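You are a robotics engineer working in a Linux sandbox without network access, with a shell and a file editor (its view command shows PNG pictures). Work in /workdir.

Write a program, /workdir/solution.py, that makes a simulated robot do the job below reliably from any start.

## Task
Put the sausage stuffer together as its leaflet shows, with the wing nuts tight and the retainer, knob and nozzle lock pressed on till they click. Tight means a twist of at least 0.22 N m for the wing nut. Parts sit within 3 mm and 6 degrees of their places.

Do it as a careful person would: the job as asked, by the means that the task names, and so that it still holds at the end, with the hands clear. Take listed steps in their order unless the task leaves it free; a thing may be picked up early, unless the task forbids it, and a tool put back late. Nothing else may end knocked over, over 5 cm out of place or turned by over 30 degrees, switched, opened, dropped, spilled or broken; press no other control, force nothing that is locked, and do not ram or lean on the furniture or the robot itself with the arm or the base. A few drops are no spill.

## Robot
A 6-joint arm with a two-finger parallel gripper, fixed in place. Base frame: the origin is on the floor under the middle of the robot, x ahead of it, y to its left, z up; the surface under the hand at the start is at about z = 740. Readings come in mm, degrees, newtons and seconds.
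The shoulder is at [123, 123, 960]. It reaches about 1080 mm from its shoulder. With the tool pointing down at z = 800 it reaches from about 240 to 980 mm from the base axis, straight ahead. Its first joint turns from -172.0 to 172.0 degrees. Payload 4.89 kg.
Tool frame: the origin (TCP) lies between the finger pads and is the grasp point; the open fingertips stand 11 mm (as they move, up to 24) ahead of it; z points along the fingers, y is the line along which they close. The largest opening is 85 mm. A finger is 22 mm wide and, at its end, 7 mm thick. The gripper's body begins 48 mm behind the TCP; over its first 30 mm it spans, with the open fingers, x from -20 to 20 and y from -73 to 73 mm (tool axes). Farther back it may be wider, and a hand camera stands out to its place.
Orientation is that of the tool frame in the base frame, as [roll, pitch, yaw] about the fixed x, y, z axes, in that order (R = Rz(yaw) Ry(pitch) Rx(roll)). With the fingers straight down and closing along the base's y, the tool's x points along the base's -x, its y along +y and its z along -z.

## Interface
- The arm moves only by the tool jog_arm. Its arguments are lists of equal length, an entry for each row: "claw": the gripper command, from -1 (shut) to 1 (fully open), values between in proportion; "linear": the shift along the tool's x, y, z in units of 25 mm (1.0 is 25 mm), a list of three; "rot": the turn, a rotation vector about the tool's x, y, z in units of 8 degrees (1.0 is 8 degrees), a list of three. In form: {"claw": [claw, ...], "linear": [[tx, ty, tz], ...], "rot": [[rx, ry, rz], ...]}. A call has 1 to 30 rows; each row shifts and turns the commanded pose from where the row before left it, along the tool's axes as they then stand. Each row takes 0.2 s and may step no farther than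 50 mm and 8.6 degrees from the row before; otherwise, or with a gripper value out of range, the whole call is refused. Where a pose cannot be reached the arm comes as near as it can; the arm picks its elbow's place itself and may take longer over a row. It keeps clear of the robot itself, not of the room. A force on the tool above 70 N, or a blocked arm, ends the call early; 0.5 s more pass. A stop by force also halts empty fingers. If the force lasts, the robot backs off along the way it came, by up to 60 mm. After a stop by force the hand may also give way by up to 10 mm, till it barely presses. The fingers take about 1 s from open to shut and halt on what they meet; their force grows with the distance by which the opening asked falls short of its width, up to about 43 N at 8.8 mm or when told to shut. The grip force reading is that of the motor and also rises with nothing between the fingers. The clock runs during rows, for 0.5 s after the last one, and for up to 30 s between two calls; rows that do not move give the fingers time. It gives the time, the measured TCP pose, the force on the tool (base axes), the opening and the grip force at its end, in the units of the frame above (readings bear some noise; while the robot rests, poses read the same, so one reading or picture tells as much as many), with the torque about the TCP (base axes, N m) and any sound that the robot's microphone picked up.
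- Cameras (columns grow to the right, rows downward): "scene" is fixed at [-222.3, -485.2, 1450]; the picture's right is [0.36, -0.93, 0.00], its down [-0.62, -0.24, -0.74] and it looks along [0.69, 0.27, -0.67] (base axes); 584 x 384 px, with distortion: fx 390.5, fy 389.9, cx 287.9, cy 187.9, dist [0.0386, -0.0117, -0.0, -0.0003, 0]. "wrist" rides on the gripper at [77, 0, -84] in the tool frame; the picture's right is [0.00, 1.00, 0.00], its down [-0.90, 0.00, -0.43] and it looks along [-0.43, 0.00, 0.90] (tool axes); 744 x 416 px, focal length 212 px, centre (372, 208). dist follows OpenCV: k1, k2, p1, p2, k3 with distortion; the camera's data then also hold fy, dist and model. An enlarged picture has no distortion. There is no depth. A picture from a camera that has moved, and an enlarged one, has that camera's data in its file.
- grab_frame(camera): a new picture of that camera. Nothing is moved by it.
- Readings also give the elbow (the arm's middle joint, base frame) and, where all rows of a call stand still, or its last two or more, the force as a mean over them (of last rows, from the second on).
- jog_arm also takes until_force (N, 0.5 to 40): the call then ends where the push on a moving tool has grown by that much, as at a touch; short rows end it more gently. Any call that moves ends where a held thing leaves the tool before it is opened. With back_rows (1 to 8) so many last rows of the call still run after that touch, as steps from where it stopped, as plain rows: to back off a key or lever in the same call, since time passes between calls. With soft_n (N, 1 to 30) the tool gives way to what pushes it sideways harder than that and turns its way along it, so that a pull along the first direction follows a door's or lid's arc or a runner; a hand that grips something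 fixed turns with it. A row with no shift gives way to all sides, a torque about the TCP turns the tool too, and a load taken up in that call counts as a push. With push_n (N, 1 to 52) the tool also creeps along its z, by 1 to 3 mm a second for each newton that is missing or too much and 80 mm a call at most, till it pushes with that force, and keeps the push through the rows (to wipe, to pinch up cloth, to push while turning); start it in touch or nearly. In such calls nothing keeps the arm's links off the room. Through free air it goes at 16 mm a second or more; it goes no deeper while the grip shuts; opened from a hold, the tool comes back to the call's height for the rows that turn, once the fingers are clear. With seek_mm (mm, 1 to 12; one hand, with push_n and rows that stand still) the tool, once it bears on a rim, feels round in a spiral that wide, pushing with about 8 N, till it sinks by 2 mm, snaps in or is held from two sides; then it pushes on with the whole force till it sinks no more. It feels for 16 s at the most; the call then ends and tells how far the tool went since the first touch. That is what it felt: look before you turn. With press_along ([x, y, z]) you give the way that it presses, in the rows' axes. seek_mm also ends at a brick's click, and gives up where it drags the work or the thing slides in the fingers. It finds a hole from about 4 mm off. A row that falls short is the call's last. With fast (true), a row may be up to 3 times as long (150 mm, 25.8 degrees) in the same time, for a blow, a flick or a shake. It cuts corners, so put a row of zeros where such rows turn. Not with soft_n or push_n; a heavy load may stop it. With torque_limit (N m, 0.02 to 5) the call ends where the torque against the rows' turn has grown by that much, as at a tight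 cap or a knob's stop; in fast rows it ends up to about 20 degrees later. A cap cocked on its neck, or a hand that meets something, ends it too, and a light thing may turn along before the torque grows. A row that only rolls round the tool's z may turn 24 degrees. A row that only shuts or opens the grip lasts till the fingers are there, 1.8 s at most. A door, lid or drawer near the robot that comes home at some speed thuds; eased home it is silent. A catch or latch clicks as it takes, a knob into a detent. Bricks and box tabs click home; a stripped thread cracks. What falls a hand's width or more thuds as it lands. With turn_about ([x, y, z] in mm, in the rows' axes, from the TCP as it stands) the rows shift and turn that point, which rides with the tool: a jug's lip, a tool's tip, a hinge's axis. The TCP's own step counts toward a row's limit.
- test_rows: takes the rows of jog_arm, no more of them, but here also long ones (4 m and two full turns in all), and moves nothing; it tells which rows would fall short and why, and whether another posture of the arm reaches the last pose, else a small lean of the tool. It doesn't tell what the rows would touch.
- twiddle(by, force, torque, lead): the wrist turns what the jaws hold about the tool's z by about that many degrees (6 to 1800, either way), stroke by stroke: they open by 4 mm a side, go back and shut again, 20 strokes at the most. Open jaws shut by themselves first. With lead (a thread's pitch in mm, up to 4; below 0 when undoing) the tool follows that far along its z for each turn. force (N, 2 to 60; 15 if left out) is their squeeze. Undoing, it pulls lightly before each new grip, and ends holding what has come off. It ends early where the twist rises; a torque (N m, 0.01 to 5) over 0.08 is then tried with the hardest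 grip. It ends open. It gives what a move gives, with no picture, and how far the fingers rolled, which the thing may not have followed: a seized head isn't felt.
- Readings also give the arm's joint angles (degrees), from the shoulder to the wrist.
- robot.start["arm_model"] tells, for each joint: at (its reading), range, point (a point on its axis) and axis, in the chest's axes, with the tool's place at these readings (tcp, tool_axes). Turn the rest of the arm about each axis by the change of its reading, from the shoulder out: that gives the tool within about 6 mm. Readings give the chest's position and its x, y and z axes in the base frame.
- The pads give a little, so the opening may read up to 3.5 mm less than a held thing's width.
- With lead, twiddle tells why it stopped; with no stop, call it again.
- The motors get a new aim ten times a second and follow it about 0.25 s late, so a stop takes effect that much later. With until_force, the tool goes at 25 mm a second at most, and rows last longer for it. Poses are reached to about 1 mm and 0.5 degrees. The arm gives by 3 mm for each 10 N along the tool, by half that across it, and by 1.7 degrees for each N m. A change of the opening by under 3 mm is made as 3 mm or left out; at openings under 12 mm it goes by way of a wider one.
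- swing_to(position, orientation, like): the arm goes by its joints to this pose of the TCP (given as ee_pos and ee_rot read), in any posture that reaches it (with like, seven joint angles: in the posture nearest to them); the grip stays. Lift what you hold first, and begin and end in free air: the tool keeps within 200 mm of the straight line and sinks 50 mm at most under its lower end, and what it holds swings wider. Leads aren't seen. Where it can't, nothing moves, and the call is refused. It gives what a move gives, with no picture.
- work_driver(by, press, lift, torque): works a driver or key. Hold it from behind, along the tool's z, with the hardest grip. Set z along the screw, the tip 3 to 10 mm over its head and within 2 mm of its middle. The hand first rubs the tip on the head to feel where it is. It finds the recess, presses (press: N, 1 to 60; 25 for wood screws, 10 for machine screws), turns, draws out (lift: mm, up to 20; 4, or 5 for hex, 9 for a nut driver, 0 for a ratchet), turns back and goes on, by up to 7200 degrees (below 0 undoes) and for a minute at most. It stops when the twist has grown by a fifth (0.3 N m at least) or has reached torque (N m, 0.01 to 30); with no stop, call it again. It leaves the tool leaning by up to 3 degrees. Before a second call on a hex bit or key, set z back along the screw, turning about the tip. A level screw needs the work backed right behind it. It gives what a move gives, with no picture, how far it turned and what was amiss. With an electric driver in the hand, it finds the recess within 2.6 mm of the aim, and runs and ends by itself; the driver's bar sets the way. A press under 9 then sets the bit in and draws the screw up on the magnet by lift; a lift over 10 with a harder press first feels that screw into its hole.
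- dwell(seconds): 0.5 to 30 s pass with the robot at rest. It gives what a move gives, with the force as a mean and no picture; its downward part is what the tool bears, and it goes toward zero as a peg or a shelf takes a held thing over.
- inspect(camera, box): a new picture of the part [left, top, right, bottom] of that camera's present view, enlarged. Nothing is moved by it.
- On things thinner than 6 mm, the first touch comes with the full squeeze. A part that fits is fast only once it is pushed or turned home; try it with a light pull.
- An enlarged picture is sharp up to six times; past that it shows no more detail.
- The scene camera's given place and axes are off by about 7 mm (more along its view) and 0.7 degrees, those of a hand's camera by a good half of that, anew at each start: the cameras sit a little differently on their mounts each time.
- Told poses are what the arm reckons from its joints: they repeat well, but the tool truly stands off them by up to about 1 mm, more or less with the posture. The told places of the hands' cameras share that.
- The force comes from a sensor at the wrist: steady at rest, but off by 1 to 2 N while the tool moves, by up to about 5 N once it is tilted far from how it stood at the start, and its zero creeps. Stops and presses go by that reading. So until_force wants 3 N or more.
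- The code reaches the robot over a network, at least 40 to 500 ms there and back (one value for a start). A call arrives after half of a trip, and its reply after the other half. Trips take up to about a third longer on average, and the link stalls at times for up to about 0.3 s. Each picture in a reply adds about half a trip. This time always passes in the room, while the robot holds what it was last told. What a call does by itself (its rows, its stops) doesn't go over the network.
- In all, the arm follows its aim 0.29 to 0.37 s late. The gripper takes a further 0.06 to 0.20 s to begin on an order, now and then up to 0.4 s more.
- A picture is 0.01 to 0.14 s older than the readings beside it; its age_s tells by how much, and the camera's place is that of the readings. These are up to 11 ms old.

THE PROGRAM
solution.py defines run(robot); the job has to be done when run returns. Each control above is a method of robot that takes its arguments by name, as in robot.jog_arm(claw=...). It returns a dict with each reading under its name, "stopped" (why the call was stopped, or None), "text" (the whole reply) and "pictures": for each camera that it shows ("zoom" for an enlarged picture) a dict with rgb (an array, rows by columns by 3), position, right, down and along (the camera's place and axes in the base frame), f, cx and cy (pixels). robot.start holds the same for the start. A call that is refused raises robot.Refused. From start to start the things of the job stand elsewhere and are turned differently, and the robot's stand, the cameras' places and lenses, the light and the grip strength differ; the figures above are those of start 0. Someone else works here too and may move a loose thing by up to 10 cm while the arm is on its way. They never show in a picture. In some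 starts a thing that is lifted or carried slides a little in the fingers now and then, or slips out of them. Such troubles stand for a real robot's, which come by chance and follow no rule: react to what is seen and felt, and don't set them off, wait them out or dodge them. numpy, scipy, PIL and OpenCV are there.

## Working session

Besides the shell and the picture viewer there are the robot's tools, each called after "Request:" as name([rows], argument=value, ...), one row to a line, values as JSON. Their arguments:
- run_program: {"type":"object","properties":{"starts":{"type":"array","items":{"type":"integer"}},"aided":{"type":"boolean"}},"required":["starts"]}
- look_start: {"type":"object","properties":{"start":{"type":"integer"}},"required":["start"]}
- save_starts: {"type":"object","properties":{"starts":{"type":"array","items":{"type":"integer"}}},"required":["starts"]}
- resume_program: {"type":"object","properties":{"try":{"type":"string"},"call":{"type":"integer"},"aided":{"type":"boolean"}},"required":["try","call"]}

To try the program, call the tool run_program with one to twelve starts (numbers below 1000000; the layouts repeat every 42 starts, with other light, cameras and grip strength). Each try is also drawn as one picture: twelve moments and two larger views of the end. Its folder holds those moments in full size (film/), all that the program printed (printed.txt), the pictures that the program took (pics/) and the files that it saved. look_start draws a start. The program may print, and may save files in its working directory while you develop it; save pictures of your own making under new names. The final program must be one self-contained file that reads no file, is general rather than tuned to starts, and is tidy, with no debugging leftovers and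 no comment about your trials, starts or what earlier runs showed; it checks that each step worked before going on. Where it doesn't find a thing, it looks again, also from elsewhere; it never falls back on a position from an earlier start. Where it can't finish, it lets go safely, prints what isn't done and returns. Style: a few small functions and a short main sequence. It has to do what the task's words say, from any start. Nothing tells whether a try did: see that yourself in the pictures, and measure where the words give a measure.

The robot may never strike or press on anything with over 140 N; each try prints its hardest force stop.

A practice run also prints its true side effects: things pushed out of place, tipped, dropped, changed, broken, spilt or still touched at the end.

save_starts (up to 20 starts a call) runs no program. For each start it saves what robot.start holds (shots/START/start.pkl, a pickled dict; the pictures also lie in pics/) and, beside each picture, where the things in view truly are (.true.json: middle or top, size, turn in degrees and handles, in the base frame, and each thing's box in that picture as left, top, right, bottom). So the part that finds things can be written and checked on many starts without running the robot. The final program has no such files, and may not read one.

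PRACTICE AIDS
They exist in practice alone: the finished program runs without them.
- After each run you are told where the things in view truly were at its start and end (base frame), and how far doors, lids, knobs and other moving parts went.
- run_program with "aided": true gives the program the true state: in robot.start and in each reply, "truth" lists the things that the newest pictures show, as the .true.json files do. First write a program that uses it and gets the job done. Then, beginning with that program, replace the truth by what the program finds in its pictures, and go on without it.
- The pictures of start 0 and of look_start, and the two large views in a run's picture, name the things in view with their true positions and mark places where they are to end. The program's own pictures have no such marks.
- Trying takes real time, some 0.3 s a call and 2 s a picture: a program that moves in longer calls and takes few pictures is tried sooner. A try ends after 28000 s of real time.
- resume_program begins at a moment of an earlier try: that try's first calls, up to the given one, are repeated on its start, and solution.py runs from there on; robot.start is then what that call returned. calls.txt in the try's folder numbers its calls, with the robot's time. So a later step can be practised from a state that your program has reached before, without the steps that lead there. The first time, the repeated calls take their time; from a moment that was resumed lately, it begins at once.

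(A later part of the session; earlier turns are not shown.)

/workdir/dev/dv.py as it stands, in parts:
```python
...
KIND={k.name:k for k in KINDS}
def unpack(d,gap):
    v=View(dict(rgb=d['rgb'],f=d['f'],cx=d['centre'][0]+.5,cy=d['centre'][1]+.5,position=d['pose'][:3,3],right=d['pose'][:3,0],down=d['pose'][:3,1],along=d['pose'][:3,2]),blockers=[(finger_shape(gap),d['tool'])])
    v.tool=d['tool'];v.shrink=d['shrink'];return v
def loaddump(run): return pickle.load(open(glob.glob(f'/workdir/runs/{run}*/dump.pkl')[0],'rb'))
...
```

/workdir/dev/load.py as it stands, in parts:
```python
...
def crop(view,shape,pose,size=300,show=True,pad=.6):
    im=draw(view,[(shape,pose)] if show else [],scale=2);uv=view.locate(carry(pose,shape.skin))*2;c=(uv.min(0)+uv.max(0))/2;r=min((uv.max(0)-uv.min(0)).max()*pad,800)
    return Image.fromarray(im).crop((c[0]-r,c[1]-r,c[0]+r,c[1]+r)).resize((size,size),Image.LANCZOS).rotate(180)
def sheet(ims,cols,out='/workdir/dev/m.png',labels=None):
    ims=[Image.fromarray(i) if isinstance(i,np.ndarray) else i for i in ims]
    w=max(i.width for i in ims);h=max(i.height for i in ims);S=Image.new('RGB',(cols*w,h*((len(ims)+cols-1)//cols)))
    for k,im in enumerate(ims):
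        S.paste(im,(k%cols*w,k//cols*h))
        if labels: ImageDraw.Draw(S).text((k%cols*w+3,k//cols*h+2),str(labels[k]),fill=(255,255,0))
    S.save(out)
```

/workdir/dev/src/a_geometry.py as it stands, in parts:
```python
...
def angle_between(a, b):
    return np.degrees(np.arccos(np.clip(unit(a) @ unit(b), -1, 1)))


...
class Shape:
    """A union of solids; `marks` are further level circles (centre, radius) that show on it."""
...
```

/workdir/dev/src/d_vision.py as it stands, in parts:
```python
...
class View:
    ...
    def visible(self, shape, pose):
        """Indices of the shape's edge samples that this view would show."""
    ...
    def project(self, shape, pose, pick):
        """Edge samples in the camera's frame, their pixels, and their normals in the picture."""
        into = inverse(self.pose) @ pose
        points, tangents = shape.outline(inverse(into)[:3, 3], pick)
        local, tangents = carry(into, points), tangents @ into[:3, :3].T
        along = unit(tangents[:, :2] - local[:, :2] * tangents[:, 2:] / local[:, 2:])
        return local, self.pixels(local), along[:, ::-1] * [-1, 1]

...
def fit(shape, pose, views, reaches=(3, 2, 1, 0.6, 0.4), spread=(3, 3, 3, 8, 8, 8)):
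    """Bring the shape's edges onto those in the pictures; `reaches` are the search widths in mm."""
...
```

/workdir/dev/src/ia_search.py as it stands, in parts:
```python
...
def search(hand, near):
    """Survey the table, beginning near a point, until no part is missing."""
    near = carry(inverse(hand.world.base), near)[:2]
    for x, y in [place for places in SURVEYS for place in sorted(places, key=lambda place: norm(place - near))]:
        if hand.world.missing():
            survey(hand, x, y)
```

```bash
cd /workdir/dev; cat src/i_hand.py src/ia_search.py src/j_job.py; cat build.py harness.py x_steps.py
```

```text
# ---------------------------------------------------------------- handling parts

class Hand:
    """Looks at parts, picks them up and sets them down."""

    def __init__(self, robot):
        self.arm, self.world = Arm(robot), World()
        self.eye, self.pilot = Eye(self.arm), Pilot(self.arm, self.world)

    def picture(self, part):
        blockers = [thing for thing in self.world.things([part]) if thing[0] not in (TABLE, LEAFLET)]
        return self.eye.shoot(part.centre, part.shape.reach + 10, blockers)

    def hover(self, pose):
        if not self.pilot.travel(self.pilot.above(pose)):
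            raise Trouble("there is no clear way for the arm")

    def study(self, part):
        """Pictures of the part from either side of where the hand is, and from there."""
        home, views = self.arm.aim, []
        for shift in np.outer((60, -60), unit(home[:3, 1] * [1, 1, 0])):
            if self.pilot.travel(self.pilot.above(frame(shift) @ home)):
                views.append(self.picture(part))
        self.hover(home)
        return views + [self.picture(part)]

    def locate(self, part, views):
        """Bring the part's pose up to date from the views."""
        seen = refined(part.kind, part.pose, views)
        SEEN("locate", self, part, seen, views)  #dev
        if seen.score < 0.5:
            raise Lost(part)
        part.pose = seen.pose

    def take(self, part, plan):
        """Grip the part as planned and lift it."""
        arm = self.arm
        self.hover(plan.pick)
        arm.open_to(plan.width + SLACK)
        if arm.follow([raised(plan.pick, 4)], stride=5, until_force=5)["stopped"]:
            raise Trouble(f"the fingers met something on their way to the {part.kind.name}")
        arm.shift(plan.pick[:3, 3] - arm.pose[:3, 3], stride=2, pause=2)
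        arm.settle(plan.pick[:3, 3])
        PEEK("open", self, part)  #dev
        arm.open_to(plan.width - 10)
        hold = inverse(arm.pose) @ plan.start
        hold[1, 3] = (inverse(plan.pick) @ plan.start)[1, 3]
        arm.load, arm.hold = part, hold
        arm.follow([], pause=1)
        if part.kind.soft:
            part.shape = part.shape.squashed(1 - 9.3 / plan.width)
        PEEK("shut", self, part)  #dev
        arm.follow([raised(arm.aim, 15)], stride=5)
        self.hover(arm.aim)
        PEEK("lifted", self, part)  #dev

    def lower(self, goal):
        """Lower the held part on to the goal, trying round about where it meets a rim. Returns how far short it ends."""
        arm, part = self.arm, self.arm.load
        point, offsets = arm.hold[:3, 3], iter(PECKS)
        offset = next(offsets)
        while True:
            height = part.pose[2, 3] - goal[2, 3]
            arm.settle(goal[:3, 3] + offset + height * Z, point)
            leg = height + 1 if height < 25 else min(height - 12, 58)
            stopped = arm.follow([raised(arm.aim, -leg)], stride=2, until_force=4)["stopped"]
            height = part.pose[2, 3] - goal[2, 3]
            LOG("  lower", round(height, 1), "off", part.pose[:2, 3] - goal[:2, 3], arm.reading["wrist_force"], arm.reading["torque"], stopped and stopped[:25], arm.reading.get("sound"))  #dev
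            if height < 2:
                return height
            if stopped:
                offset = next(offsets, None)
                if offset is None:
                    return height
                arm.shift(3 * Z)

    def release(self, width):
        """Let go of the part and rise clear of it."""
        self.arm.load.shape, self.arm.load = self.arm.load.kind.shape, None
        self.arm.open_to(width + SLACK)
        self.arm.follow([self.pilot.above(raised(self.arm.aim, 30))], stride=12)


class Lost(Trouble):
    def __init__(self, part):
        super().__init__(f"the {part.kind.name} is not where it was")
        self.part = part


PECKS = [0 * Z] + [radius * turn(angle * Z)[0] for radius, count in ((1, 6), (2, 10))
                   for angle in np.linspace(0, 360, count, endpoint=False)]


# ---------------------------------------------------------------- getting to know the table

SURVEYS = [(325, -65), (-325, -65), (0, -110)], [(400, -20), (-400, -20), (230, -120), (-230, -120)]


def spot_base(hand):
    """Rough pose of the base, from either camera and from several places."""
    arm = hand.arm
    arm.follow([raised(arm.pose, max(0, 1100 - arm.pose[2, 3]))], pause=3)
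    for toward in (-20, 20, -60, 60):
        for camera in ("wrist", "scene"):
            base = red_plate(View(arm.robot.grab_frame(camera=camera)["pictures"][camera]))
            if base is not None:
                return base
        hand.pilot.travel(frame(turn(toward * Z) @ (480, 0, 1130), tool_axes(toward)))
    raise Trouble("the stuffer's base is nowhere to be seen")


def measure_base(hand, base):
    """Look at the base from all round, which also shows how the camera sits on the hand."""
    eye, world, views = hand.eye, hand.world, []
    for yaw, pitch, distance, tilt in ((0, 12, 350, -3), (80, 45, 400, 30), (80, 5, 340, 0), (0, 60, 330, 35),
                                       (0, 10, 280, -20), (-80, 5, 340, 0), (-80, 45, 400, 30)):
        world.stand_base(base)
        middle = carry(base, (0, -25, 70))
        if hand.pilot.travel(hand.pilot.within_reach(viewpoint(middle, heading(base[:3, 1]) + yaw, pitch, distance, tilt))):
            views.append(eye.shoot(middle, 135))
            seen = red_plate(views[0]) if len(views) == 1 else None
            if seen is not None:
                base = fit(BASE, seen, views, (10, 6, 3, 2), (20, 20, 2, 0.02, 0.02, 10))
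    world.stand_base(eye.calibrate(base, views))
    LOG("base", world.base[:3, 3], np.round([agreement(BASE, world.base, [view]) for view in views], 2))  #dev
    return len(views) > 3 and agreement(BASE, world.base, views) > 0.65


def overlook(hand, x, y):
    """Pictures of the table round a place in the base's frame, from four sides."""
    base, views = hand.world.base, []
    hand.arm.open_to(85)
    for aside, back in ((-130, -150), (-130, 90), (130, 90), (130, -150)):
        axes = tool_axes(heading(base[:3, 1]), heading([350, -back]) - 10)
        pose = frame(carry(base, (x + aside * np.copysign(1, x), y + back, 350)) - axes @ CAMERA_MOUNT[:3, 3], axes)
        if hand.pilot.travel(hand.pilot.above(hand.pilot.within_reach(pose))):
            views += [hand.eye.shoot(target, 90) for target in carry(base, lattice((x - 95, x + 95), (y - 115, y, y + 115), [10]))]
    return views


def find_mat(world, side, views):
    rough = [world.base @ frame((298 * side, -55, MAT_TOP - PLATE_TOP)) @ spin(yaw) for yaw in range(-6, 7, 2)]
    shifts = lattice(*[range(-30, 31, 2)] * 2, *[[0]] * 4)
    mat = fit(MAT, best_match(MAT, rough, shifts, views)[1], views, (5, 3, 2, 1), (30, 30, 0.1, 0.02, 0.02, 10))
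    world.fixtures += [(MAT, mat), (STANDS if side > 0 else RAILS, mat)]
    world.mats[side] = mat


def survey(hand, x, y):
    """Bring what is known of the loose parts round a place in the base's frame up to date."""
    world, views = hand.world, overlook(hand, x, y)
    if abs(x) > 300 and np.sign(x) not in world.mats:
        find_mat(world, np.sign(x), views)
    for part in world.loose():
        near = best_views(views, part.centre)
        if len(near) > 2 and refined(part.kind, part.pose, near, 0).score < 0.45:
            world.parts.remove(part)
    identify(world, carry(world.base, lattice(np.arange(x - 230, x + 231, 4), np.arange(-248, y + 171, 4), [-3])), views)


def search(hand, near):
    """Survey the table, beginning near a point, until no part is missing."""
    near = carry(inverse(hand.world.base), near)[:2]
    for x, y in [place for places in SURVEYS for place in sorted(places, key=lambda place: norm(place - near))]:
        if hand.world.missing():
            survey(hand, x, y)


# ---------------------------------------------------------------- the job

class Step:
    """Put a part of this kind at `place` in the base's frame, in line with the part of kind `on` if given.

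    It is let go `drop` above its place; `finish` is what makes it fast before that.
    """

    def __init__(self, kind, place, on=None, drop=0, finish=None, axes=None):
        self.kind, self.place, self.on, self.drop, self.finish = kind, frame(place, axes), on, drop, finish
        self.part = None


class Job:
    def __init__(self, robot):
        self.hand = Hand(robot)
        self.arm, self.world, self.pilot = self.hand.arm, self.hand.world, self.hand.pilot

    def seat(self, step):
        """Where the step's part is to end."""
        anchors = [levelled(part.pose, self.world.base[2, 3]) for part in self.world.fitted if part.kind is step.on]
        return (*anchors, self.world.base)[0] @ step.place

    def goals(self, step):
        """The poses at which the step's part may be let go."""
        goal = raised(self.seat(step), step.drop)
        return [goal @ spin(angle) for angle in range(0, 360, 15)] if step.kind is NUT else step.kind.variants(goal)

    def free_places(self, part):
        """Places on the mats that are far from other things and near the part, the best first."""
        places = np.vstack([carry(pose, lattice(range(-100, 101, 25), range(-60, 116, 25), [0]))
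                            for shape, pose in self.world.fixtures if shape is MAT])
        room = np.min([norm((places - other.centre)[:, :2]) - other.shape.reach
                       for other in self.world.parts if other is not part], axis=0)
        return places[np.argsort(0.1 * norm(places - part.centre) - np.minimum(room, 80))]

    def plan(self, part, step):
        """A plan that brings the part to its place, or else one that sets it down more nearly upright."""
        plan = plan_grip(self.pilot, part, self.goals(step), 200, 10 if step.kind is NUT else 70)
        if plan:
            return plan, True
        for tilt, place in itertools.product((0, 90), self.free_places(part)[[0, 6]]):
            rests = [frame(axes=turn(yaw * Z) @ turn(tilt * X)) @ frame(-part.shape.centre) for yaw in range(0, 360, 15)]
            rests = [frame(place - carry(rest, part.shape.skin)[:, 2].min() * Z) @ rest for rest in rests]
            if tilt:
                rests = [variant for rest in rests[::2] for variant in part.kind.variants(rest) if abs(variant[2, 2 - 1 - bool(part.kind.symmetry)]) < 0.1]
            plan = plan_grip(self.pilot, part, rests, 40)
            if plan:
                return plan, False
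        raise Trouble(f"there is no way to grip the {part.kind.name}")

    def install(self, step):
        hand, arm = self.hand, self.arm
        for _ in range(5):
            part = self.world.loose(step.kind)[0]
            plan, direct = self.plan(part, step)
            hand.hover(raised(plan.pick, 40))
            arm.open_to(85)
            try:
                hand.locate(part, hand.study(part))
            except Lost:
                self.world.parts.remove(part)
                search(hand, part.centre)
                continue
            plan, direct = self.plan(part, step)
            LOG("  plan", direct, round(plan.cost, 1), "tilt", round(angle_between(plan.pick[:3, 2], -Z)), "origin in tool", (inverse(plan.pick) @ plan.start)[:3, 3])  #dev
            hand.take(part, plan)
            hand.hover(plan.goal @ inverse(arm.hold))
            PEEK("hover", hand, part)  #dev
            hand.lower(plan.goal)
            if direct and step.finish:
                step.finish(hand, plan.goal)
            PEEK("down", hand, part)  #dev
            hand.release(plan.width)
            if direct:
                break
        part.pose = raised(plan.goal, -step.drop)
        if step.kind is NUT:
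            tighten(hand, part)
        arm.open_to(85)
        try:
            hand.locate(part, hand.study(part))
        except Lost:
            pass
        LOG("  result", carry(inverse(self.seat(step)), part.pose[:3, 3]))  #dev
        self.world.fitted.append(part)


def click(hand, goal):
    arm = hand.arm
    for _ in range(12):
        r = arm.follow([raised(arm.aim, -1.5)], pause=2)
        LOG("  press", round(arm.load.pose[2, 3] - goal[2, 3], 1), r["wrist_force"], r.get("heard"))  #dev
        if r["wrist_force"][2] > 35 or r.get("heard"):
            break
    arm.shift(0 * Z)


def start_thread(hand, goal):
    arm = hand.arm
    save_state(JOB, 100)
    raise Trouble("stop")


def tighten(hand, part):
    pass


STEPS = [
    Step(CUP, (0, 0, 0)),
    Step(GASKET, (0, 0, 32), CUP, drop=15),
    Step(PLUNGER, (0, 0, 37), CUP),
    Step(SEAL, (0, 0, 45), PLUNGER, drop=2),
    Step(RETAINER, (0, 0, 51), PLUNGER, finish=click),
    Step(BARREL, (0, 0, 37), CUP),
    Step(HEAD, (0, 0, 157)),
    Step(BUSH, (0, 0, 159)),
    *[Step(WASHER, (side * POST_X, 0, 169), drop=3) for side in SIDES],
    *[Step(NUT, (side * POST_X, 0, 172), drop=11, finish=start_thread) for side in SIDES],
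    Step(KNOB, (0, 0, 200), PLUNGER, finish=click),
    Step(STEEL, (0, -50.5, 17), CUP, axes=turn(90 * X)),
    Step(LOCK, (0, -42, 32), CUP, finish=click),
    Step(WIDE, (-PEG_X, PEG_Y, 0)),
    Step(THIN, (PEG_X, PEG_Y, 0))]
import sys,glob
src=''.join(open(p).read() for p in sorted(glob.glob('/workdir/dev/src/*.py'))).rstrip('\n')+'\n'
if len(sys.argv)>1:
    R=None
    if len(sys.argv)>3:
        import pickle
        d=glob.glob(f'/workdir/runs/{sys.argv[2]}*')[0];R=pickle.load(open(f'{d}/state{sys.argv[3]}.pkl','rb'))
        L=[l.split() for l in open(d+'/calls.txt') if l[0].isdigit()]
        print('resume',d,'call',[l[0] for l in L if abs(float(l[1])-R['time'])<.06])
    src+='\n\nRESUME='+repr(R)+'\nCACHE='+open('/workdir/dev/cache.txt').read()+'\n'+open('/workdir/dev/harness.py').read()+'\n'+open(sys.argv[1]).read()
else:
    src=''.join(l for l in src.splitlines(True) if not l.rstrip().endswith('#dev'))
open('/workdir/solution.py','w').write(src)
compile(src,'solution.py','exec')
import pickle, time, traceback
np.set_printoptions(suppress=True,linewidth=200,precision=2)
KIND={k.name:k for k in KINDS}
def cached(robot):
    if RESUME: return RESUME
    return CACHE.get(str(np.round(robot.start['pictures']['scene']['position']).astype(int).tolist()))
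def from_cache(robot, world, eye):
    C=cached(robot);eye.mount=np.array(C['mount']);base=np.array(C['base'])
    world.stand_base(base);world.mats={1:np.array(C['mats'][0]),-1:np.array(C['mats'][1])};world.fixtures+=[(MAT,world.mats[1]),(MAT,world.mats[-1]),(STANDS,world.mats[1]),(RAILS,world.mats[-1])]
    world.parts=[Part(KIND[n],np.array(P)) for n,P in C['parts']]
    return base
DUMP=[]
def LOG(*a): print(*a,flush=True)
def pack(v): return dict(rgb=v.rgb,f=v.f,centre=v.centre,pose=v.pose,tool=v.tool,shrink=v.shrink)
def delta(a,b,tool,shape):
    R=tool[:3,:3]; return np.r_[R.T@(carry(b,shape.centre)-carry(a,shape.centre)), R.T@np.degrees(np.cross(a[:3,2],b[:3,2]))]
def truth_of(hand,part):
    T=[u for u in hand.arm.robot.last_truth if u['name']==part.kind.name] if hasattr(hand.arm.robot,'last_truth') else []
    return T
def SEEN(tag,hand,part,seen,views):
    LOG(f'  {tag} {part.kind.name} {seen.score:.2f} moved',seen.centre-part.centre,'tilt',round(angle_between(seen.pose[:3,2],Z),1),'at',carry(inverse(hand.world.fixtures[0][1]),seen.pose[:3,3]))
    DUMP.append((tag,part.kind.name,seen.pose,hand.arm.gap,[pack(v) for v in views]))
def PEEK(tag,hand,part):
    v=hand.picture(part);P=fit(part.shape,part.pose,[v],(2,1.2,.6,.4),(3,3,3,5,5,5))
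    LOG(f'  peek {tag} {agreement(part.shape,P,[v]):.2f}',delta(part.pose,P,hand.arm.pose,part.shape),'gap',hand.arm.gap,hand.arm.reading['finger_force'])
    DUMP.append((tag,part.kind.name,part.pose,hand.arm.gap,[pack(v)]))
def dump(): pickle.dump(DUMP,open('dump.pkl','wb'))

def save_state(job,k):
    r=lambda P:np.round(P,6).tolist();w=job.world
    pickle.dump(dict(step=k,time=job.arm.reading['time'],claw=job.arm.claw,base=r(w.base),mount=r(job.hand.eye.mount),mats=[r(w.mats[1]),r(w.mats[-1])],load=(w.parts.index(job.arm.load),r(job.arm.hold)) if job.arm.load else None,parts=[(p.kind.name,r(p.pose)) for p in w.parts],fitted=[w.parts.index(p) for p in w.fitted]),open(f'state{k}.pkl','wb'))
def resumed(robot):
    job=Job(robot);from_cache(robot,job.world,job.hand.eye);C=cached(robot)
    job.world.fitted=[job.world.parts[i] for i in C.get('fitted',[])];job.arm.claw=C.get('claw',1.)
    if C.get('load'): job.arm.load=job.world.parts[C['load'][0]];job.arm.hold=np.array(C['load'][1])
    global JOB;JOB=job
    return job,C.get('step',0)
def run(robot):
    job,first=resumed(robot)
    try:
        for k in range(first,17):
            save_state(job,k);LOG('==',k,STEPS[k].kind.name,job.arm.reading['time']);job.install(STEPS[k])
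        save_state(job,k+1)
    except Exception: traceback.print_exc()
    dump()
```

```bash
cd /workdir/dev; python build.py x_steps.py 013 6; cat ../runs/013_start0/printed.txt | tail -40
```

```text
resume /workdir/runs/013_start0 call ['341']
  press -0.1 [-2.8, 0.2, 16.8] heard: snap []
  press -0.1 [-2.0, 0.5, 19.0]  []
  press -0.3 [-2.1, 0.5, 23.0]  []
  press -3.4 [-2.0, 1.1, 19.8]  []
  press -3.9 [-3.0, 2.6, 21.7]  []
  press -3.9 [-3.0, 2.4, 23.8]  []
  press -4.0 [-3.1, 1.9, 28.3]  []
  peek down 0.50 [ 3.2  -0.44 -4.91  0.06  1.66 -0.07] gap 43.2 42.0
  locate retainer disc 0.84 moved [ 1.11 -0.99  0.15] tilt 1.0 at [-0.76  1.28 51.15]
  result [1.03 1.2  0.15]
== 5 barrel 427.1
  locate barrel 0.83 moved [-0.34  0.29  0.13] tilt 0.2 at [-356.36    6.96   -5.28]
  plan True 1.6 tilt 30 origin in tool [51.43  0.   97.61]
  peek open 0.85 [-0.35  0.06 -0.15 -0.02  0.27  0.01] gap 62.1 0.1
  peek shut 0.82 [-0.36  0.35 -0.08 -0.01  0.3   0.  ] gap 51.6 38.5
  peek lifted 0.85 [-0.36  0.33 -0.07 -0.03  0.25  0.01] gap 51.6 39.2
  peek hover 0.85 [-0.17  0.21 -0.21  0.    0.02 -0.  ] gap 51.6 38.4
  lower 138.6 off [ 0.42 -0.21] [-1.6, 0.0, -0.4] [-0.13, -0.09, -0.11] None None
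  lower 82.0 off [ 0.21 -0.79] [-1.5, -0.1, -1.1] [-0.06, -0.12, -0.1] None None
  lower 25.2 off [ 0.01 -0.39] [-1.1, -0.1, -1.1] [-0.05, -0.05, -0.08] None None
  lower 12.6 off [ 0.7  -0.04] [-1.3, 0.8, 0.4] [-0.1, -0.24, -0.17] None None
  lower 6.7 off [-0.09 -0.26] [-0.8, -0.5, -1.4] [-0.06, -0.02, -0.06] stopped in row 5: the for None
  lower 8.6 off [0.62 0.04] [-1.7, -0.6, -0.8] [0.0, -0.13, -0.1] stopped in row 3: the for None
  lower 9.5 off [ 0.32 -1.56] [-0.4, -0.5, -1.2] [0.01, 0.01, -0.04] stopped in row 4: the for None
  lower -0.2 off [-0.58 -0.96] [-1.5, 0.1, -1.1] [-0.1, -0.11, -0.12] stopped in row 7: the for None
  peek down 0.83 [-0.46  0.26 -0.02  0.07 -0.56 -0.04] gap 51.6 39.3
  locate barrel 0.80 moved [ 0.32 -0.12 -0.47] tilt 0.1 at [ 0.41  0.63 36.53]
  result [-0.05  0.29 -0.47]
== 6 cross head 529.5
  locate cross head 0.25 moved [ 0.57 -0.04 -0.23] tilt 0.3 at [-365.6   -68.26   -5.92]
Traceback (most recent call last):
  File "solution.py", line 1279, in run
    save_state(job,k);LOG('==',k,STEPS[k].kind.name,job.arm.reading['time']);job.install(STEPS[k])
                                                                             ~~~~~~~~~~~^^^^^^^^^^
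  File "solution.py", line 1176, in install
    hand.locate(part, hand.study(part))
    ~~~~~~~~~~~^^^^^^^^^^^^^^^^^^^^^^^^
  File "solution.py", line 1055, in locate
    raise Lost(part)
<run_path>.Lost: the cross head is not where it was
```

Request:
resume_program(try="013_start0", call=341, aided=true)

```text
start 0: the program ran to its end; ended at 726 s after 165 calls; force stops 0; side effects: none; picture: runs/014_start0/film.png
truly, at the start (base frame, mm): outlet cup middle [748.0, -74.0, 774.0], turned -136.0 degrees; gasket middle [785.0, 117.0, 760.0], turned -136.0 degrees; plunger middle [827.0, -154.0, 839.0], turned -136.0 degrees; piston seal middle [724.0, 58.0, 761.0], turned -136.0 degrees; barrel middle [885.0, -28.0, 810.0], turned -135.0 degrees; cross head middle [838.0, 32.0, 756.0], turned 37.0 degrees; guide bush middle [363.0, -566.0, 760.0], turned -63.0 degrees; washer middle [367.0, -282.0, 759.0], turned -137.0 degrees; washer middle [316.0, -330.0, 759.0], turned -137.0 degrees; steel nozzle middle [168.0, -470.0, 752.0], turned 50.0 degrees; wide nozzle middle [445.0, -457.0, 792.0], turned 70.0 degrees; thin nozzle middle [396.0, -359.0, 782.0], turned -142.0 degrees; retainer disc middle [679.0, 14.0, 755.0], turned -120.0 degrees; wing nut middle [553.0, -442.0, 758.0], turned -94.0 degrees; wing nut middle [363.0, -425.0, 758.0], turned 49.0 degrees; palm knob middle [493.0, -496.0, 768.0], turned 31.0 degrees
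truly, at the end (base frame, mm): outlet cup middle [619.0, -265.0, 779.0], turned -136.0 degrees; plunger middle [629.0, -276.0, 881.0], turned -134.0 degrees; barrel middle [629.0, -276.0, 852.0], turned -52.0 degrees; cross head middle [629.0, -276.0, 918.0], turned 45.0 degrees; guide bush middle [628.0, -275.0, 925.0], turned -60.0 degrees; washer middle [367.0, -282.0, 759.0], turned -137.0 degrees; washer middle [287.0, -309.0, 751.0], turned -141.0 degrees; steel nozzle middle [168.0, -470.0, 752.0], turned 50.0 degrees; wide nozzle middle [445.0, -457.0, 792.0], turned 70.0 degrees; thin nozzle middle [396.0, -359.0, 782.0], turned -142.0 degrees; wing nut middle [553.0, -445.0, 758.0], turned -94.0 degrees; wing nut middle [361.0, -427.0, 758.0], turned 49.0 degrees; palm knob middle [493.0, -496.0, 768.0], turned 31.0 degrees; nozzle lock middle [290.0, -371.0, 758.0], turned 57.0 degrees; nozzle board middle [387.0, -435.0, 753.0], turned -137.0 degrees; stuffer base middle [611.0, -257.0, 841.0], turned -135.0 degrees
  peek shut 0.90 [-0.34 -0.04  0.18 -0.46 -0.39  0.  ] gap 48.1 40.6
  peek lifted 0.87 [-0.28 -0.05  0.13 -0.39 -0.28  0.  ] gap 48.1 41.1
  peek hover 0.89 [-0.   -0.12 -0.05 -0.9  -0.09  0.  ] gap 48.1 41.0
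  lower 18.5 off [ 0.69 -0.11] [-0.4, 0.7, -2.0] [-0.1, -0.06, -0.01] None None
  lower -0.2 off [ 0.03 -0.47] [-0.2, 0.7, 0.8] [-0.21, 0.09, -0.02] None None
  peek down 0.87 [ 0.1  -0.04 -0.09 -0.84  0.25  0.  ] gap 48.1 41.1
  locate cross head 0.92 moved [-0.01 -0.63  0.08] tilt 0.5 at [  0.45   0.39 157.08]
  result [0.45 0.39 0.08]
== 7 guide bush 633.5
  locate guide bush 0.82 moved [ 0.15  0.09 -0.77] tilt 1.8 at [393.53  17.98  -6.03]
  plan True 1.7 tilt 2 origin in tool [ 0.  -0.  36.1]
  peek open 0.85 [-1.01  0.07  0.9  -1.71 -2.23  0.01] gap 40.0 0.2
  peek shut 0.84 [-1.49  0.05  1.3  -0.15 -3.38  0.01] gap 29.6 38.2
  peek lifted 0.82 [-1.22 -0.01  0.99  0.49 -2.91  0.01] gap 29.6 38.2
  peek hover 0.80 [-1.05 -0.03  0.76  1.38 -2.12  0.01] gap 29.6 38.3
  lower 14.1 off [ 0.47 -0.65] [0.3, 0.0, -0.4] [0.0, 0.04, -0.01] None None
  lower -0.1 off [-0.06  0.  ] [0.3, -0.3, 2.5] [0.05, 0.1, -0.01] None None
  peek down 0.74 [-2.   -0.03  1.73 -0.06 -3.98  0.01] gap 29.6 37.9
  locate guide bush 0.89 moved [-0.19 -0.12 -0.57] tilt 2.4 at [  0.58  -0.27 158.43]
  result [ 0.58 -0.27 -0.57]
== 8 washer 695.0
  locate washer 0.92 moved [0.31 0.04 1.  ] tilt 2.4 at [ 259.76 -182.12    2.84]
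  plan True 4.3 tilt 2 origin in tool [ 0.   -0.   24.04]
  peek open 0.81 [-2.6   0.07  3.16  3.04 -1.71  0.01] gap 34.5 0.1
  peek shut 0.75 [-0.26  0.2  -0.13  3.69  0.58  0.  ] gap 22.9 41.6
Traceback (most recent call last):
  File "solution.py", line 1368, in run
    save_state(job,k);LOG('==',k,STEPS[k].kind.name,job.arm.reading['time']);job.install(STEPS[k])
                                                                             ~~~~~~~~~~~^^^^^^^^^^
  File "solution.py", line 1264, in install
    hand.take(part, plan)
    ~~~~~~~~~^^^^^^^^^^^^
  File "solution.py", line 1083, in take
    self.hover(arm.aim)
    ~~~~~~~~~~^^^^^^^^^
  File "solution.py", line 1044, in hover
    if not self.pilot.travel(self.pilot.above(pose)):
           ~~~~~~~~~~~~~~~~~^^^^^^^^^^^^^^^^^^^^^^^^
  File "solution.py", line 947, in travel
    raise Trouble(f"the arm was stopped on its way: {self.arm.reading['stopped']}")
<run_path>.Trouble: the arm was stopped on its way: stopped in row 3: the held thing left the tool; the commanded pose is now the measured one
```

```bash
cd /workdir; cat runs/014_start0/printed.txt | head -40; tail -25 runs/014_start0/calls.txt; ls runs/014_start0 runs/014_start0/film; cat dev/dc.py dev/dv.py
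```

```text
== 6 cross head 529.5
  locate cross head 0.24 moved [ 0.28 -0.06 -0.6 ] tilt 0.3 at [-365.39  -68.46   -6.29]
  found 0 cross head 0.86 [-308.  -33.    1.] 1
  locate cross head 0.95 moved [ 0.24  0.08 -0.06] tilt 0.5 at [-308.16  -32.59   -5.48]
  plan True 1.6 tilt 0 origin in tool [-0.    0.   24.27]
  peek open 0.93 [-0.23  0.07  0.2  -0.81 -0.36  0.  ] gap 58.0 0.1
  peek shut 0.90 [-0.34 -0.04  0.18 -0.46 -0.39  0.  ] gap 48.1 40.6
  peek lifted 0.87 [-0.28 -0.05  0.13 -0.39 -0.28  0.  ] gap 48.1 41.1
  peek hover 0.89 [-0.   -0.12 -0.05 -0.9  -0.09  0.  ] gap 48.1 41.0
  lower 18.5 off [ 0.69 -0.11] [-0.4, 0.7, -2.0] [-0.1, -0.06, -0.01] None None
  lower -0.2 off [ 0.03 -0.47] [-0.2, 0.7, 0.8] [-0.21, 0.09, -0.02] None None
  peek down 0.87 [ 0.1  -0.04 -0.09 -0.84  0.25  0.  ] gap 48.1 41.1
  locate cross head 0.92 moved [-0.01 -0.63  0.08] tilt 0.5 at [  0.45   0.39 157.08]
  result [0.45 0.39 0.08]
== 7 guide bush 633.5
  locate guide bush 0.82 moved [ 0.15  0.09 -0.77] tilt 1.8 at [393.53  17.98  -6.03]
  plan True 1.7 tilt 2 origin in tool [ 0.  -0.  36.1]
  peek open 0.85 [-1.01  0.07  0.9  -1.71 -2.23  0.01] gap 40.0 0.2
  peek shut 0.84 [-1.49  0.05  1.3  -0.15 -3.38  0.01] gap 29.6 38.2
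  peek lifted 0.82 [-1.22 -0.01  0.99  0.49 -2.91  0.01] gap 29.6 38.2
  peek hover 0.80 [-1.05 -0.03  0.76  1.38 -2.12  0.01] gap 29.6 38.3
  lower 14.1 off [ 0.47 -0.65] [0.3, 0.0, -0.4] [0.0, 0.04, -0.01] None None
  lower -0.1 off [-0.06  0.  ] [0.3, -0.3, 2.5] [0.05, 0.1, -0.01] None None
  peek down 0.74 [-2.   -0.03  1.73 -0.06 -3.98  0.01] gap 29.6 37.9
  locate guide bush 0.89 moved [-0.19 -0.12 -0.57] tilt 2.4 at [  0.58  -0.27 158.43]
  result [ 0.58 -0.27 -0.57]
== 8 washer 695.0
  locate washer 0.92 moved [0.31 0.04 1.  ] tilt 2.4 at [ 259.76 -182.12    2.84]
  plan True 4.3 tilt 2 origin in tool [ 0.   -0.   24.04]
  peek open 0.81 [-2.6   0.07  3.16  3.04 -1.71  0.01] gap 34.5 0.1
  peek shut 0.75 [-0.26  0.2  -0.13  3.69  0.58  0.  ] gap 22.9 41.6
Traceback (most recent call last):
  File "solution.py", line 1368, in run
    save_state(job,k);LOG('==',k,STEPS[k].kind.name,job.arm.reading['time']);job.install(STEPS[k])
                                                                             ~~~~~~~~~~~^^^^^^^^^^
  File "solution.py", line 1264, in install
    hand.take(part, plan)
    ~~~~~~~~~^^^^^^^^^^^^
  File "solution.py", line 1083, in take
    self.hover(arm.aim)
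482 696.8 s test_rows
483 700.8 s jog_arm
484 701.7 s jog_arm
485 701.8 s test_rows
486 704.2 s jog_arm
487 704.3 s inspect
488 704.4 s test_rows
489 707.0 s jog_arm
490 707.1 s inspect
491 707.3 s test_rows
492 709.6 s jog_arm
493 709.7 s inspect
494 711.3 s test_rows
495 713.8 s jog_arm
496 715.6 s jog_arm
497 717.1 s jog_arm
498 718.7 s jog_arm
499 720.0 s jog_arm
500 720.1 s inspect
501 722.2 s jog_arm
502 723.2 s jog_arm
503 723.2 s inspect
504 724.7 s jog_arm
505 724.9 s test_rows
506 725.7 s jog_arm
runs/014_start0:
calls.txt
dump.pkl
film
film.png
pics
printed.txt
solution.py
state6.pkl
state7.pkl
state8.pkl

runs/014_start0/film:
00_0s.png
01_24s.png
02_64s.png
03_88s.png
04_125s.png
05_159s.png
06_225s.png
07_297s.png
08_406s.png
09_509s.png
10_662s.png
11_726s.png
exec(open('/workdir/dev/dv.py').read().split("if __name__")[0])
D=loaddump(sys.argv[1]);ims=[];lab=[]
for k,(tag,name,P,gap,vs) in enumerate(D):
    if any(all(w in f'{tag} {name} #{k}#' for w in a.split('+')) for a in sys.argv[2:]):
        for d in vs:
            v=unpack(d,gap);ims.append(crop(v,KIND[name].shape,P,370,True,.7));lab.append(f'{k} {tag} {name}')
sheet(ims,4,labels=lab)
exec(open('/workdir/dev/load.py').read())
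KIND={k.name:k for k in KINDS}
def unpack(d,gap):
    v=View(dict(rgb=d['rgb'],f=d['f'],cx=d['centre'][0]+.5,cy=d['centre'][1]+.5,position=d['pose'][:3,3],right=d['pose'][:3,0],down=d['pose'][:3,1],along=d['pose'][:3,2]),blockers=[(finger_shape(gap),d['tool'])])
    v.tool=d['tool'];v.shrink=d['shrink'];return v
def loaddump(run): return pickle.load(open(glob.glob(f'/workdir/runs/{run}*/dump.pkl')[0],'rb'))
if __name__=='__main__':
    D=loaddump(sys.argv[1]);ims=[];lab=[]
    for k,(tag,name,P,gap,vs) in enumerate(D):
        if any(all(w in f'{tag} {name} #{k}#' for w in a.split('+')) for a in sys.argv[2:]):
            for d in vs:
                v=unpack(d,gap);im=draw(v,[(KIND[name].shape if name in KIND else BASE,P)]);ims.append(cv2.resize(im[::-1,::-1],None,fx=.66,fy=.66,interpolation=cv2.INTER_AREA));lab.append(f'{k} {tag} {name}')
    sheet(ims,3,labels=lab)
```

View /workdir/runs/014_start0/film.png

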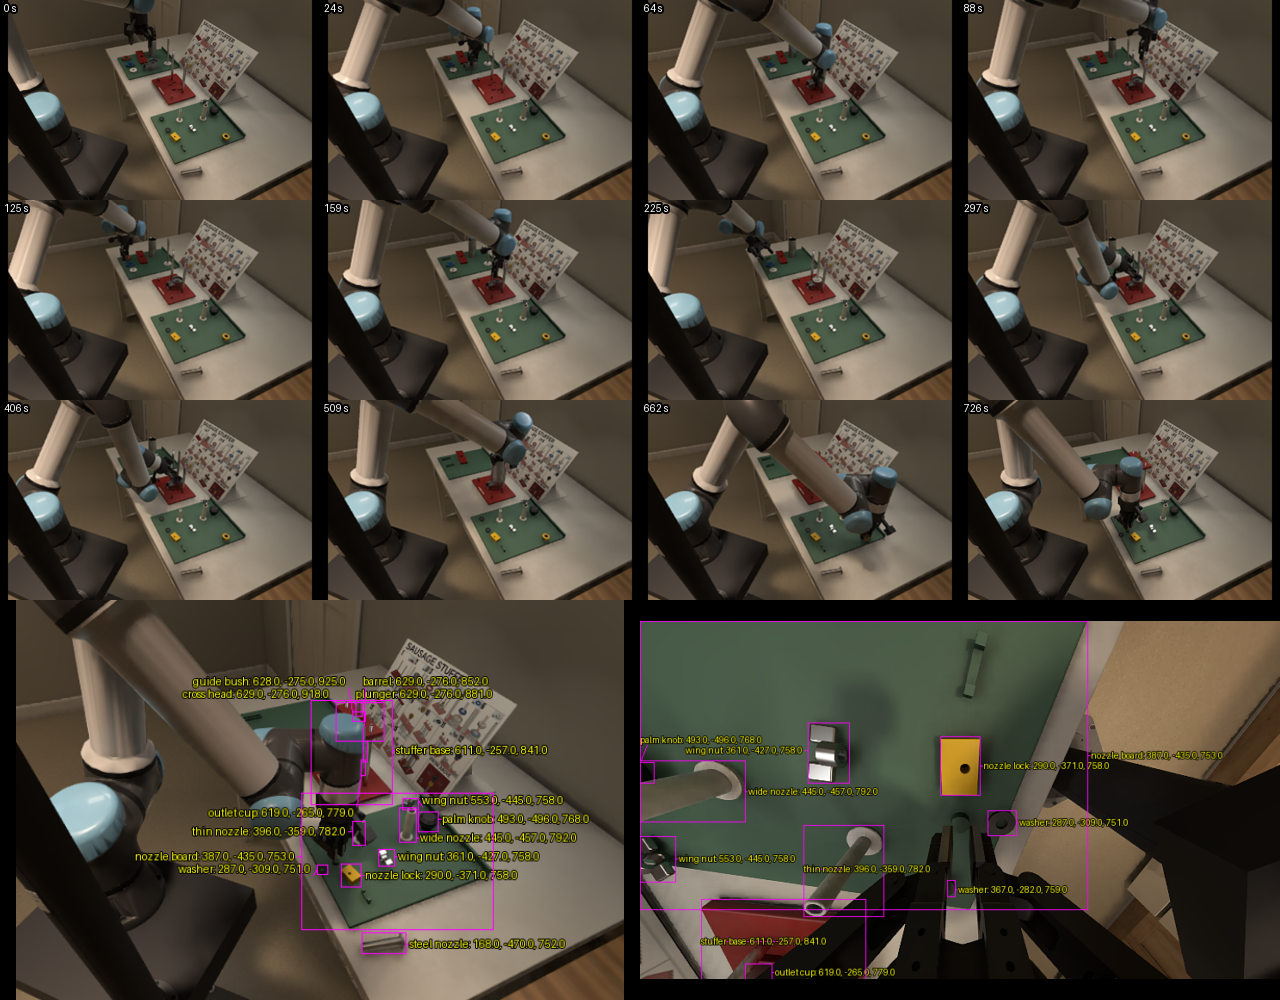

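```bash
cd /workdir/dev; python dc.py 014 washer; ls ../runs/014_start0/pics | tail -5
```

```text
544_zoom.png
551_zoom.json
551_zoom.png
554_zoom.json
554_zoom.png
```

View /workdir/dev/m.png

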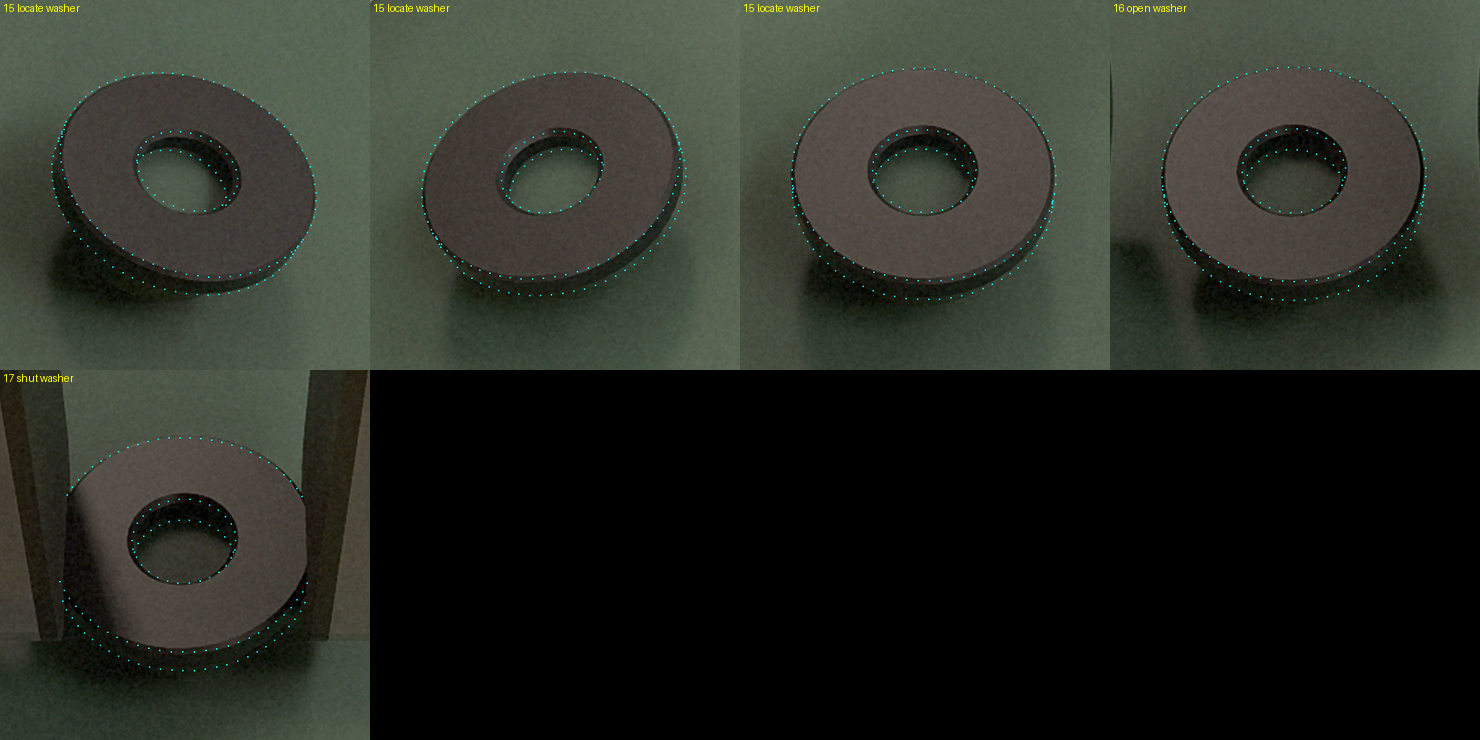

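```bash
cd /workdir/dev; cat load.py; cat > df.py <<'EOF'
# dimension fit on dump views:  df.py run tag+name 'lambda a,b,..: Shape(...)' a0,b0,..
exec(open('/workdir/dev/dv.py').read().split("if __name__")[0])
from scipy.optimize import minimize
sets=[]
for run in sys.argv[1].split(','):
  for k,(tag,name,P,gap,vs) in enumerate(loaddump(run)):
    if all(w in f'{tag} {name} #{k}#' for w in sys.argv[2].split('+')): sets.append([P,[unpack(d,gap) for d in vs]])
make=eval(sys.argv[3]);p=np.array(eval(sys.argv[4]),float)
def cost(p,keep=False):
    sh=make(*p);c=[];out=[]
    for s in sets:
        P=fit(sh,s[0],s[1],(.8,.5,.4));out.append(P)
        for v in s[1]:
            pick=v.visible(sh,P);l,px,n=v.project(sh,P,pick);sc=v.f/l[:,2].mean();o,st=v.search(px,n,max(1.5,.6*sc))
            c.append(np.minimum(st/.4,1)*np.exp(-(o/sc/.2)**2))
    if keep:
        for s,P in zip(sets,out): s[0]=P
    return -np.concatenate(c).mean()
best=cost(p,True);print(p,best)
for step in (.4,.2,.1,.05):
  for rep in range(2):
    for i in range(len(p)):
        for sg in (1,-1):
            while True:
                q=p.copy();q[i]+=sg*step;c=cost(q)
                if c<best-1e-4: p,best=q,cost(q,True)
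                else: break
  print(step,p,round(best,3),flush=True)
for P,_ in sets: print(P[:3,3],angle_between(P[:3,2],Z))
EOF
export OMP_NUM_THREADS=1
python df.py 014 locate+washer 'lambda r,h,b:Shape(Tube(r,0,h,b),step=1)' 12,3,4.7 &
python df.py 014 locate+bush 'lambda r,h,R,H,b:Shape(Tube(r,0,h,b),Tube(R,h,H,b))' 9.55,10,15,21,6.6; wait
```

```text
import glob,pickle,sys,json,time
from PIL import Image,ImageDraw
for _p in sorted(glob.glob('/workdir/dev/src/*.py')): exec(compile(open(_p).read(),_p,'exec'))
np.set_printoptions(suppress=True,linewidth=200,precision=2)
def draw(view,items,gamma=0.7,scale=1):
    im=(255*(view.rgb/255.)**gamma).astype('u1')
    if scale!=1: im=cv2.resize(im,None,fx=scale,fy=scale,interpolation=cv2.INTER_CUBIC)
    for shape,pose in items:
        k=view.visible(shape,pose)
        if len(k):
            for u,v in ((view.project(shape,pose,k)[1]+.5)*scale).astype(int): im[v:v+1+(scale>1),u:u+1+(scale>1)]=(0,255,255)
    return im
def crop(view,shape,pose,size=300,show=True,pad=.6):
    im=draw(view,[(shape,pose)] if show else [],scale=2);uv=view.locate(carry(pose,shape.skin))*2;c=(uv.min(0)+uv.max(0))/2;r=min((uv.max(0)-uv.min(0)).max()*pad,800)
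    return Image.fromarray(im).crop((c[0]-r,c[1]-r,c[0]+r,c[1]+r)).resize((size,size),Image.LANCZOS).rotate(180)
def sheet(ims,cols,out='/workdir/dev/m.png',labels=None):
    ims=[Image.fromarray(i) if isinstance(i,np.ndarray) else i for i in ims]
    w=max(i.width for i in ims);h=max(i.height for i in ims);S=Image.new('RGB',(cols*w,h*((len(ims)+cols-1)//cols)))
    for k,im in enumerate(ims):
        S.paste(im,(k%cols*w,k//cols*h))
        if labels: ImageDraw.Draw(S).text((k%cols*w+3,k//cols*h+2),str(labels[k]),fill=(255,255,0))
    S.save(out)
[12.   3.   4.7] -0.5827906202239871
0.4 [11.6  3.4  5.1] -0.721
0.2 [11.6  3.4  5.1] -0.721
0.1 [11.6  3.3  5. ] -0.722
0.05 [11.6   3.35  5.05] -0.731
[ 315.97 -330.26  758.24] 0.014884595005464662
[ 9.55 10.   15.   21.    6.6 ] -0.5121622661985784
0.4 [ 8.75 10.4  15.   21.    7.4 ] -0.598
0.2 [ 8.75 10.4  15.   21.    7.2 ] -0.615
0.1 [ 8.75 10.5  14.9  21.3   7.2 ] -0.65
0.05 [ 8.85 10.45 14.8  21.55  7.2 ] -0.67
[ 362.92 -566.43  749.36] 1.102975990426067
[ 628.03 -275.44  913.56] 1.409105369264182
```

```bash
cd /workdir/dev; export OMP_NUM_THREADS=1; cat > dz.py <<'EOF'
# plain big crops: dz.py run tag+name [size]
exec(open('/workdir/dev/dv.py').read().split("if __name__")[0])
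D=loaddump(sys.argv[1]);ims=[];lab=[]
for k,(tag,name,P,gap,vs) in enumerate(D):
    if any(all(w in f'{tag} {name} #{k}#' for w in a.split('+')) for a in sys.argv[2:]):
        for d in vs:
            v=unpack(d,gap);ims.append(crop(v,KIND[name].shape,P,480,False,.6));lab.append(f'{k} {tag} {name}')
sheet(ims,3,labels=lab)
EOF
python dz.py 014 locate+bush locate+washer
```

```text
(no output)
```

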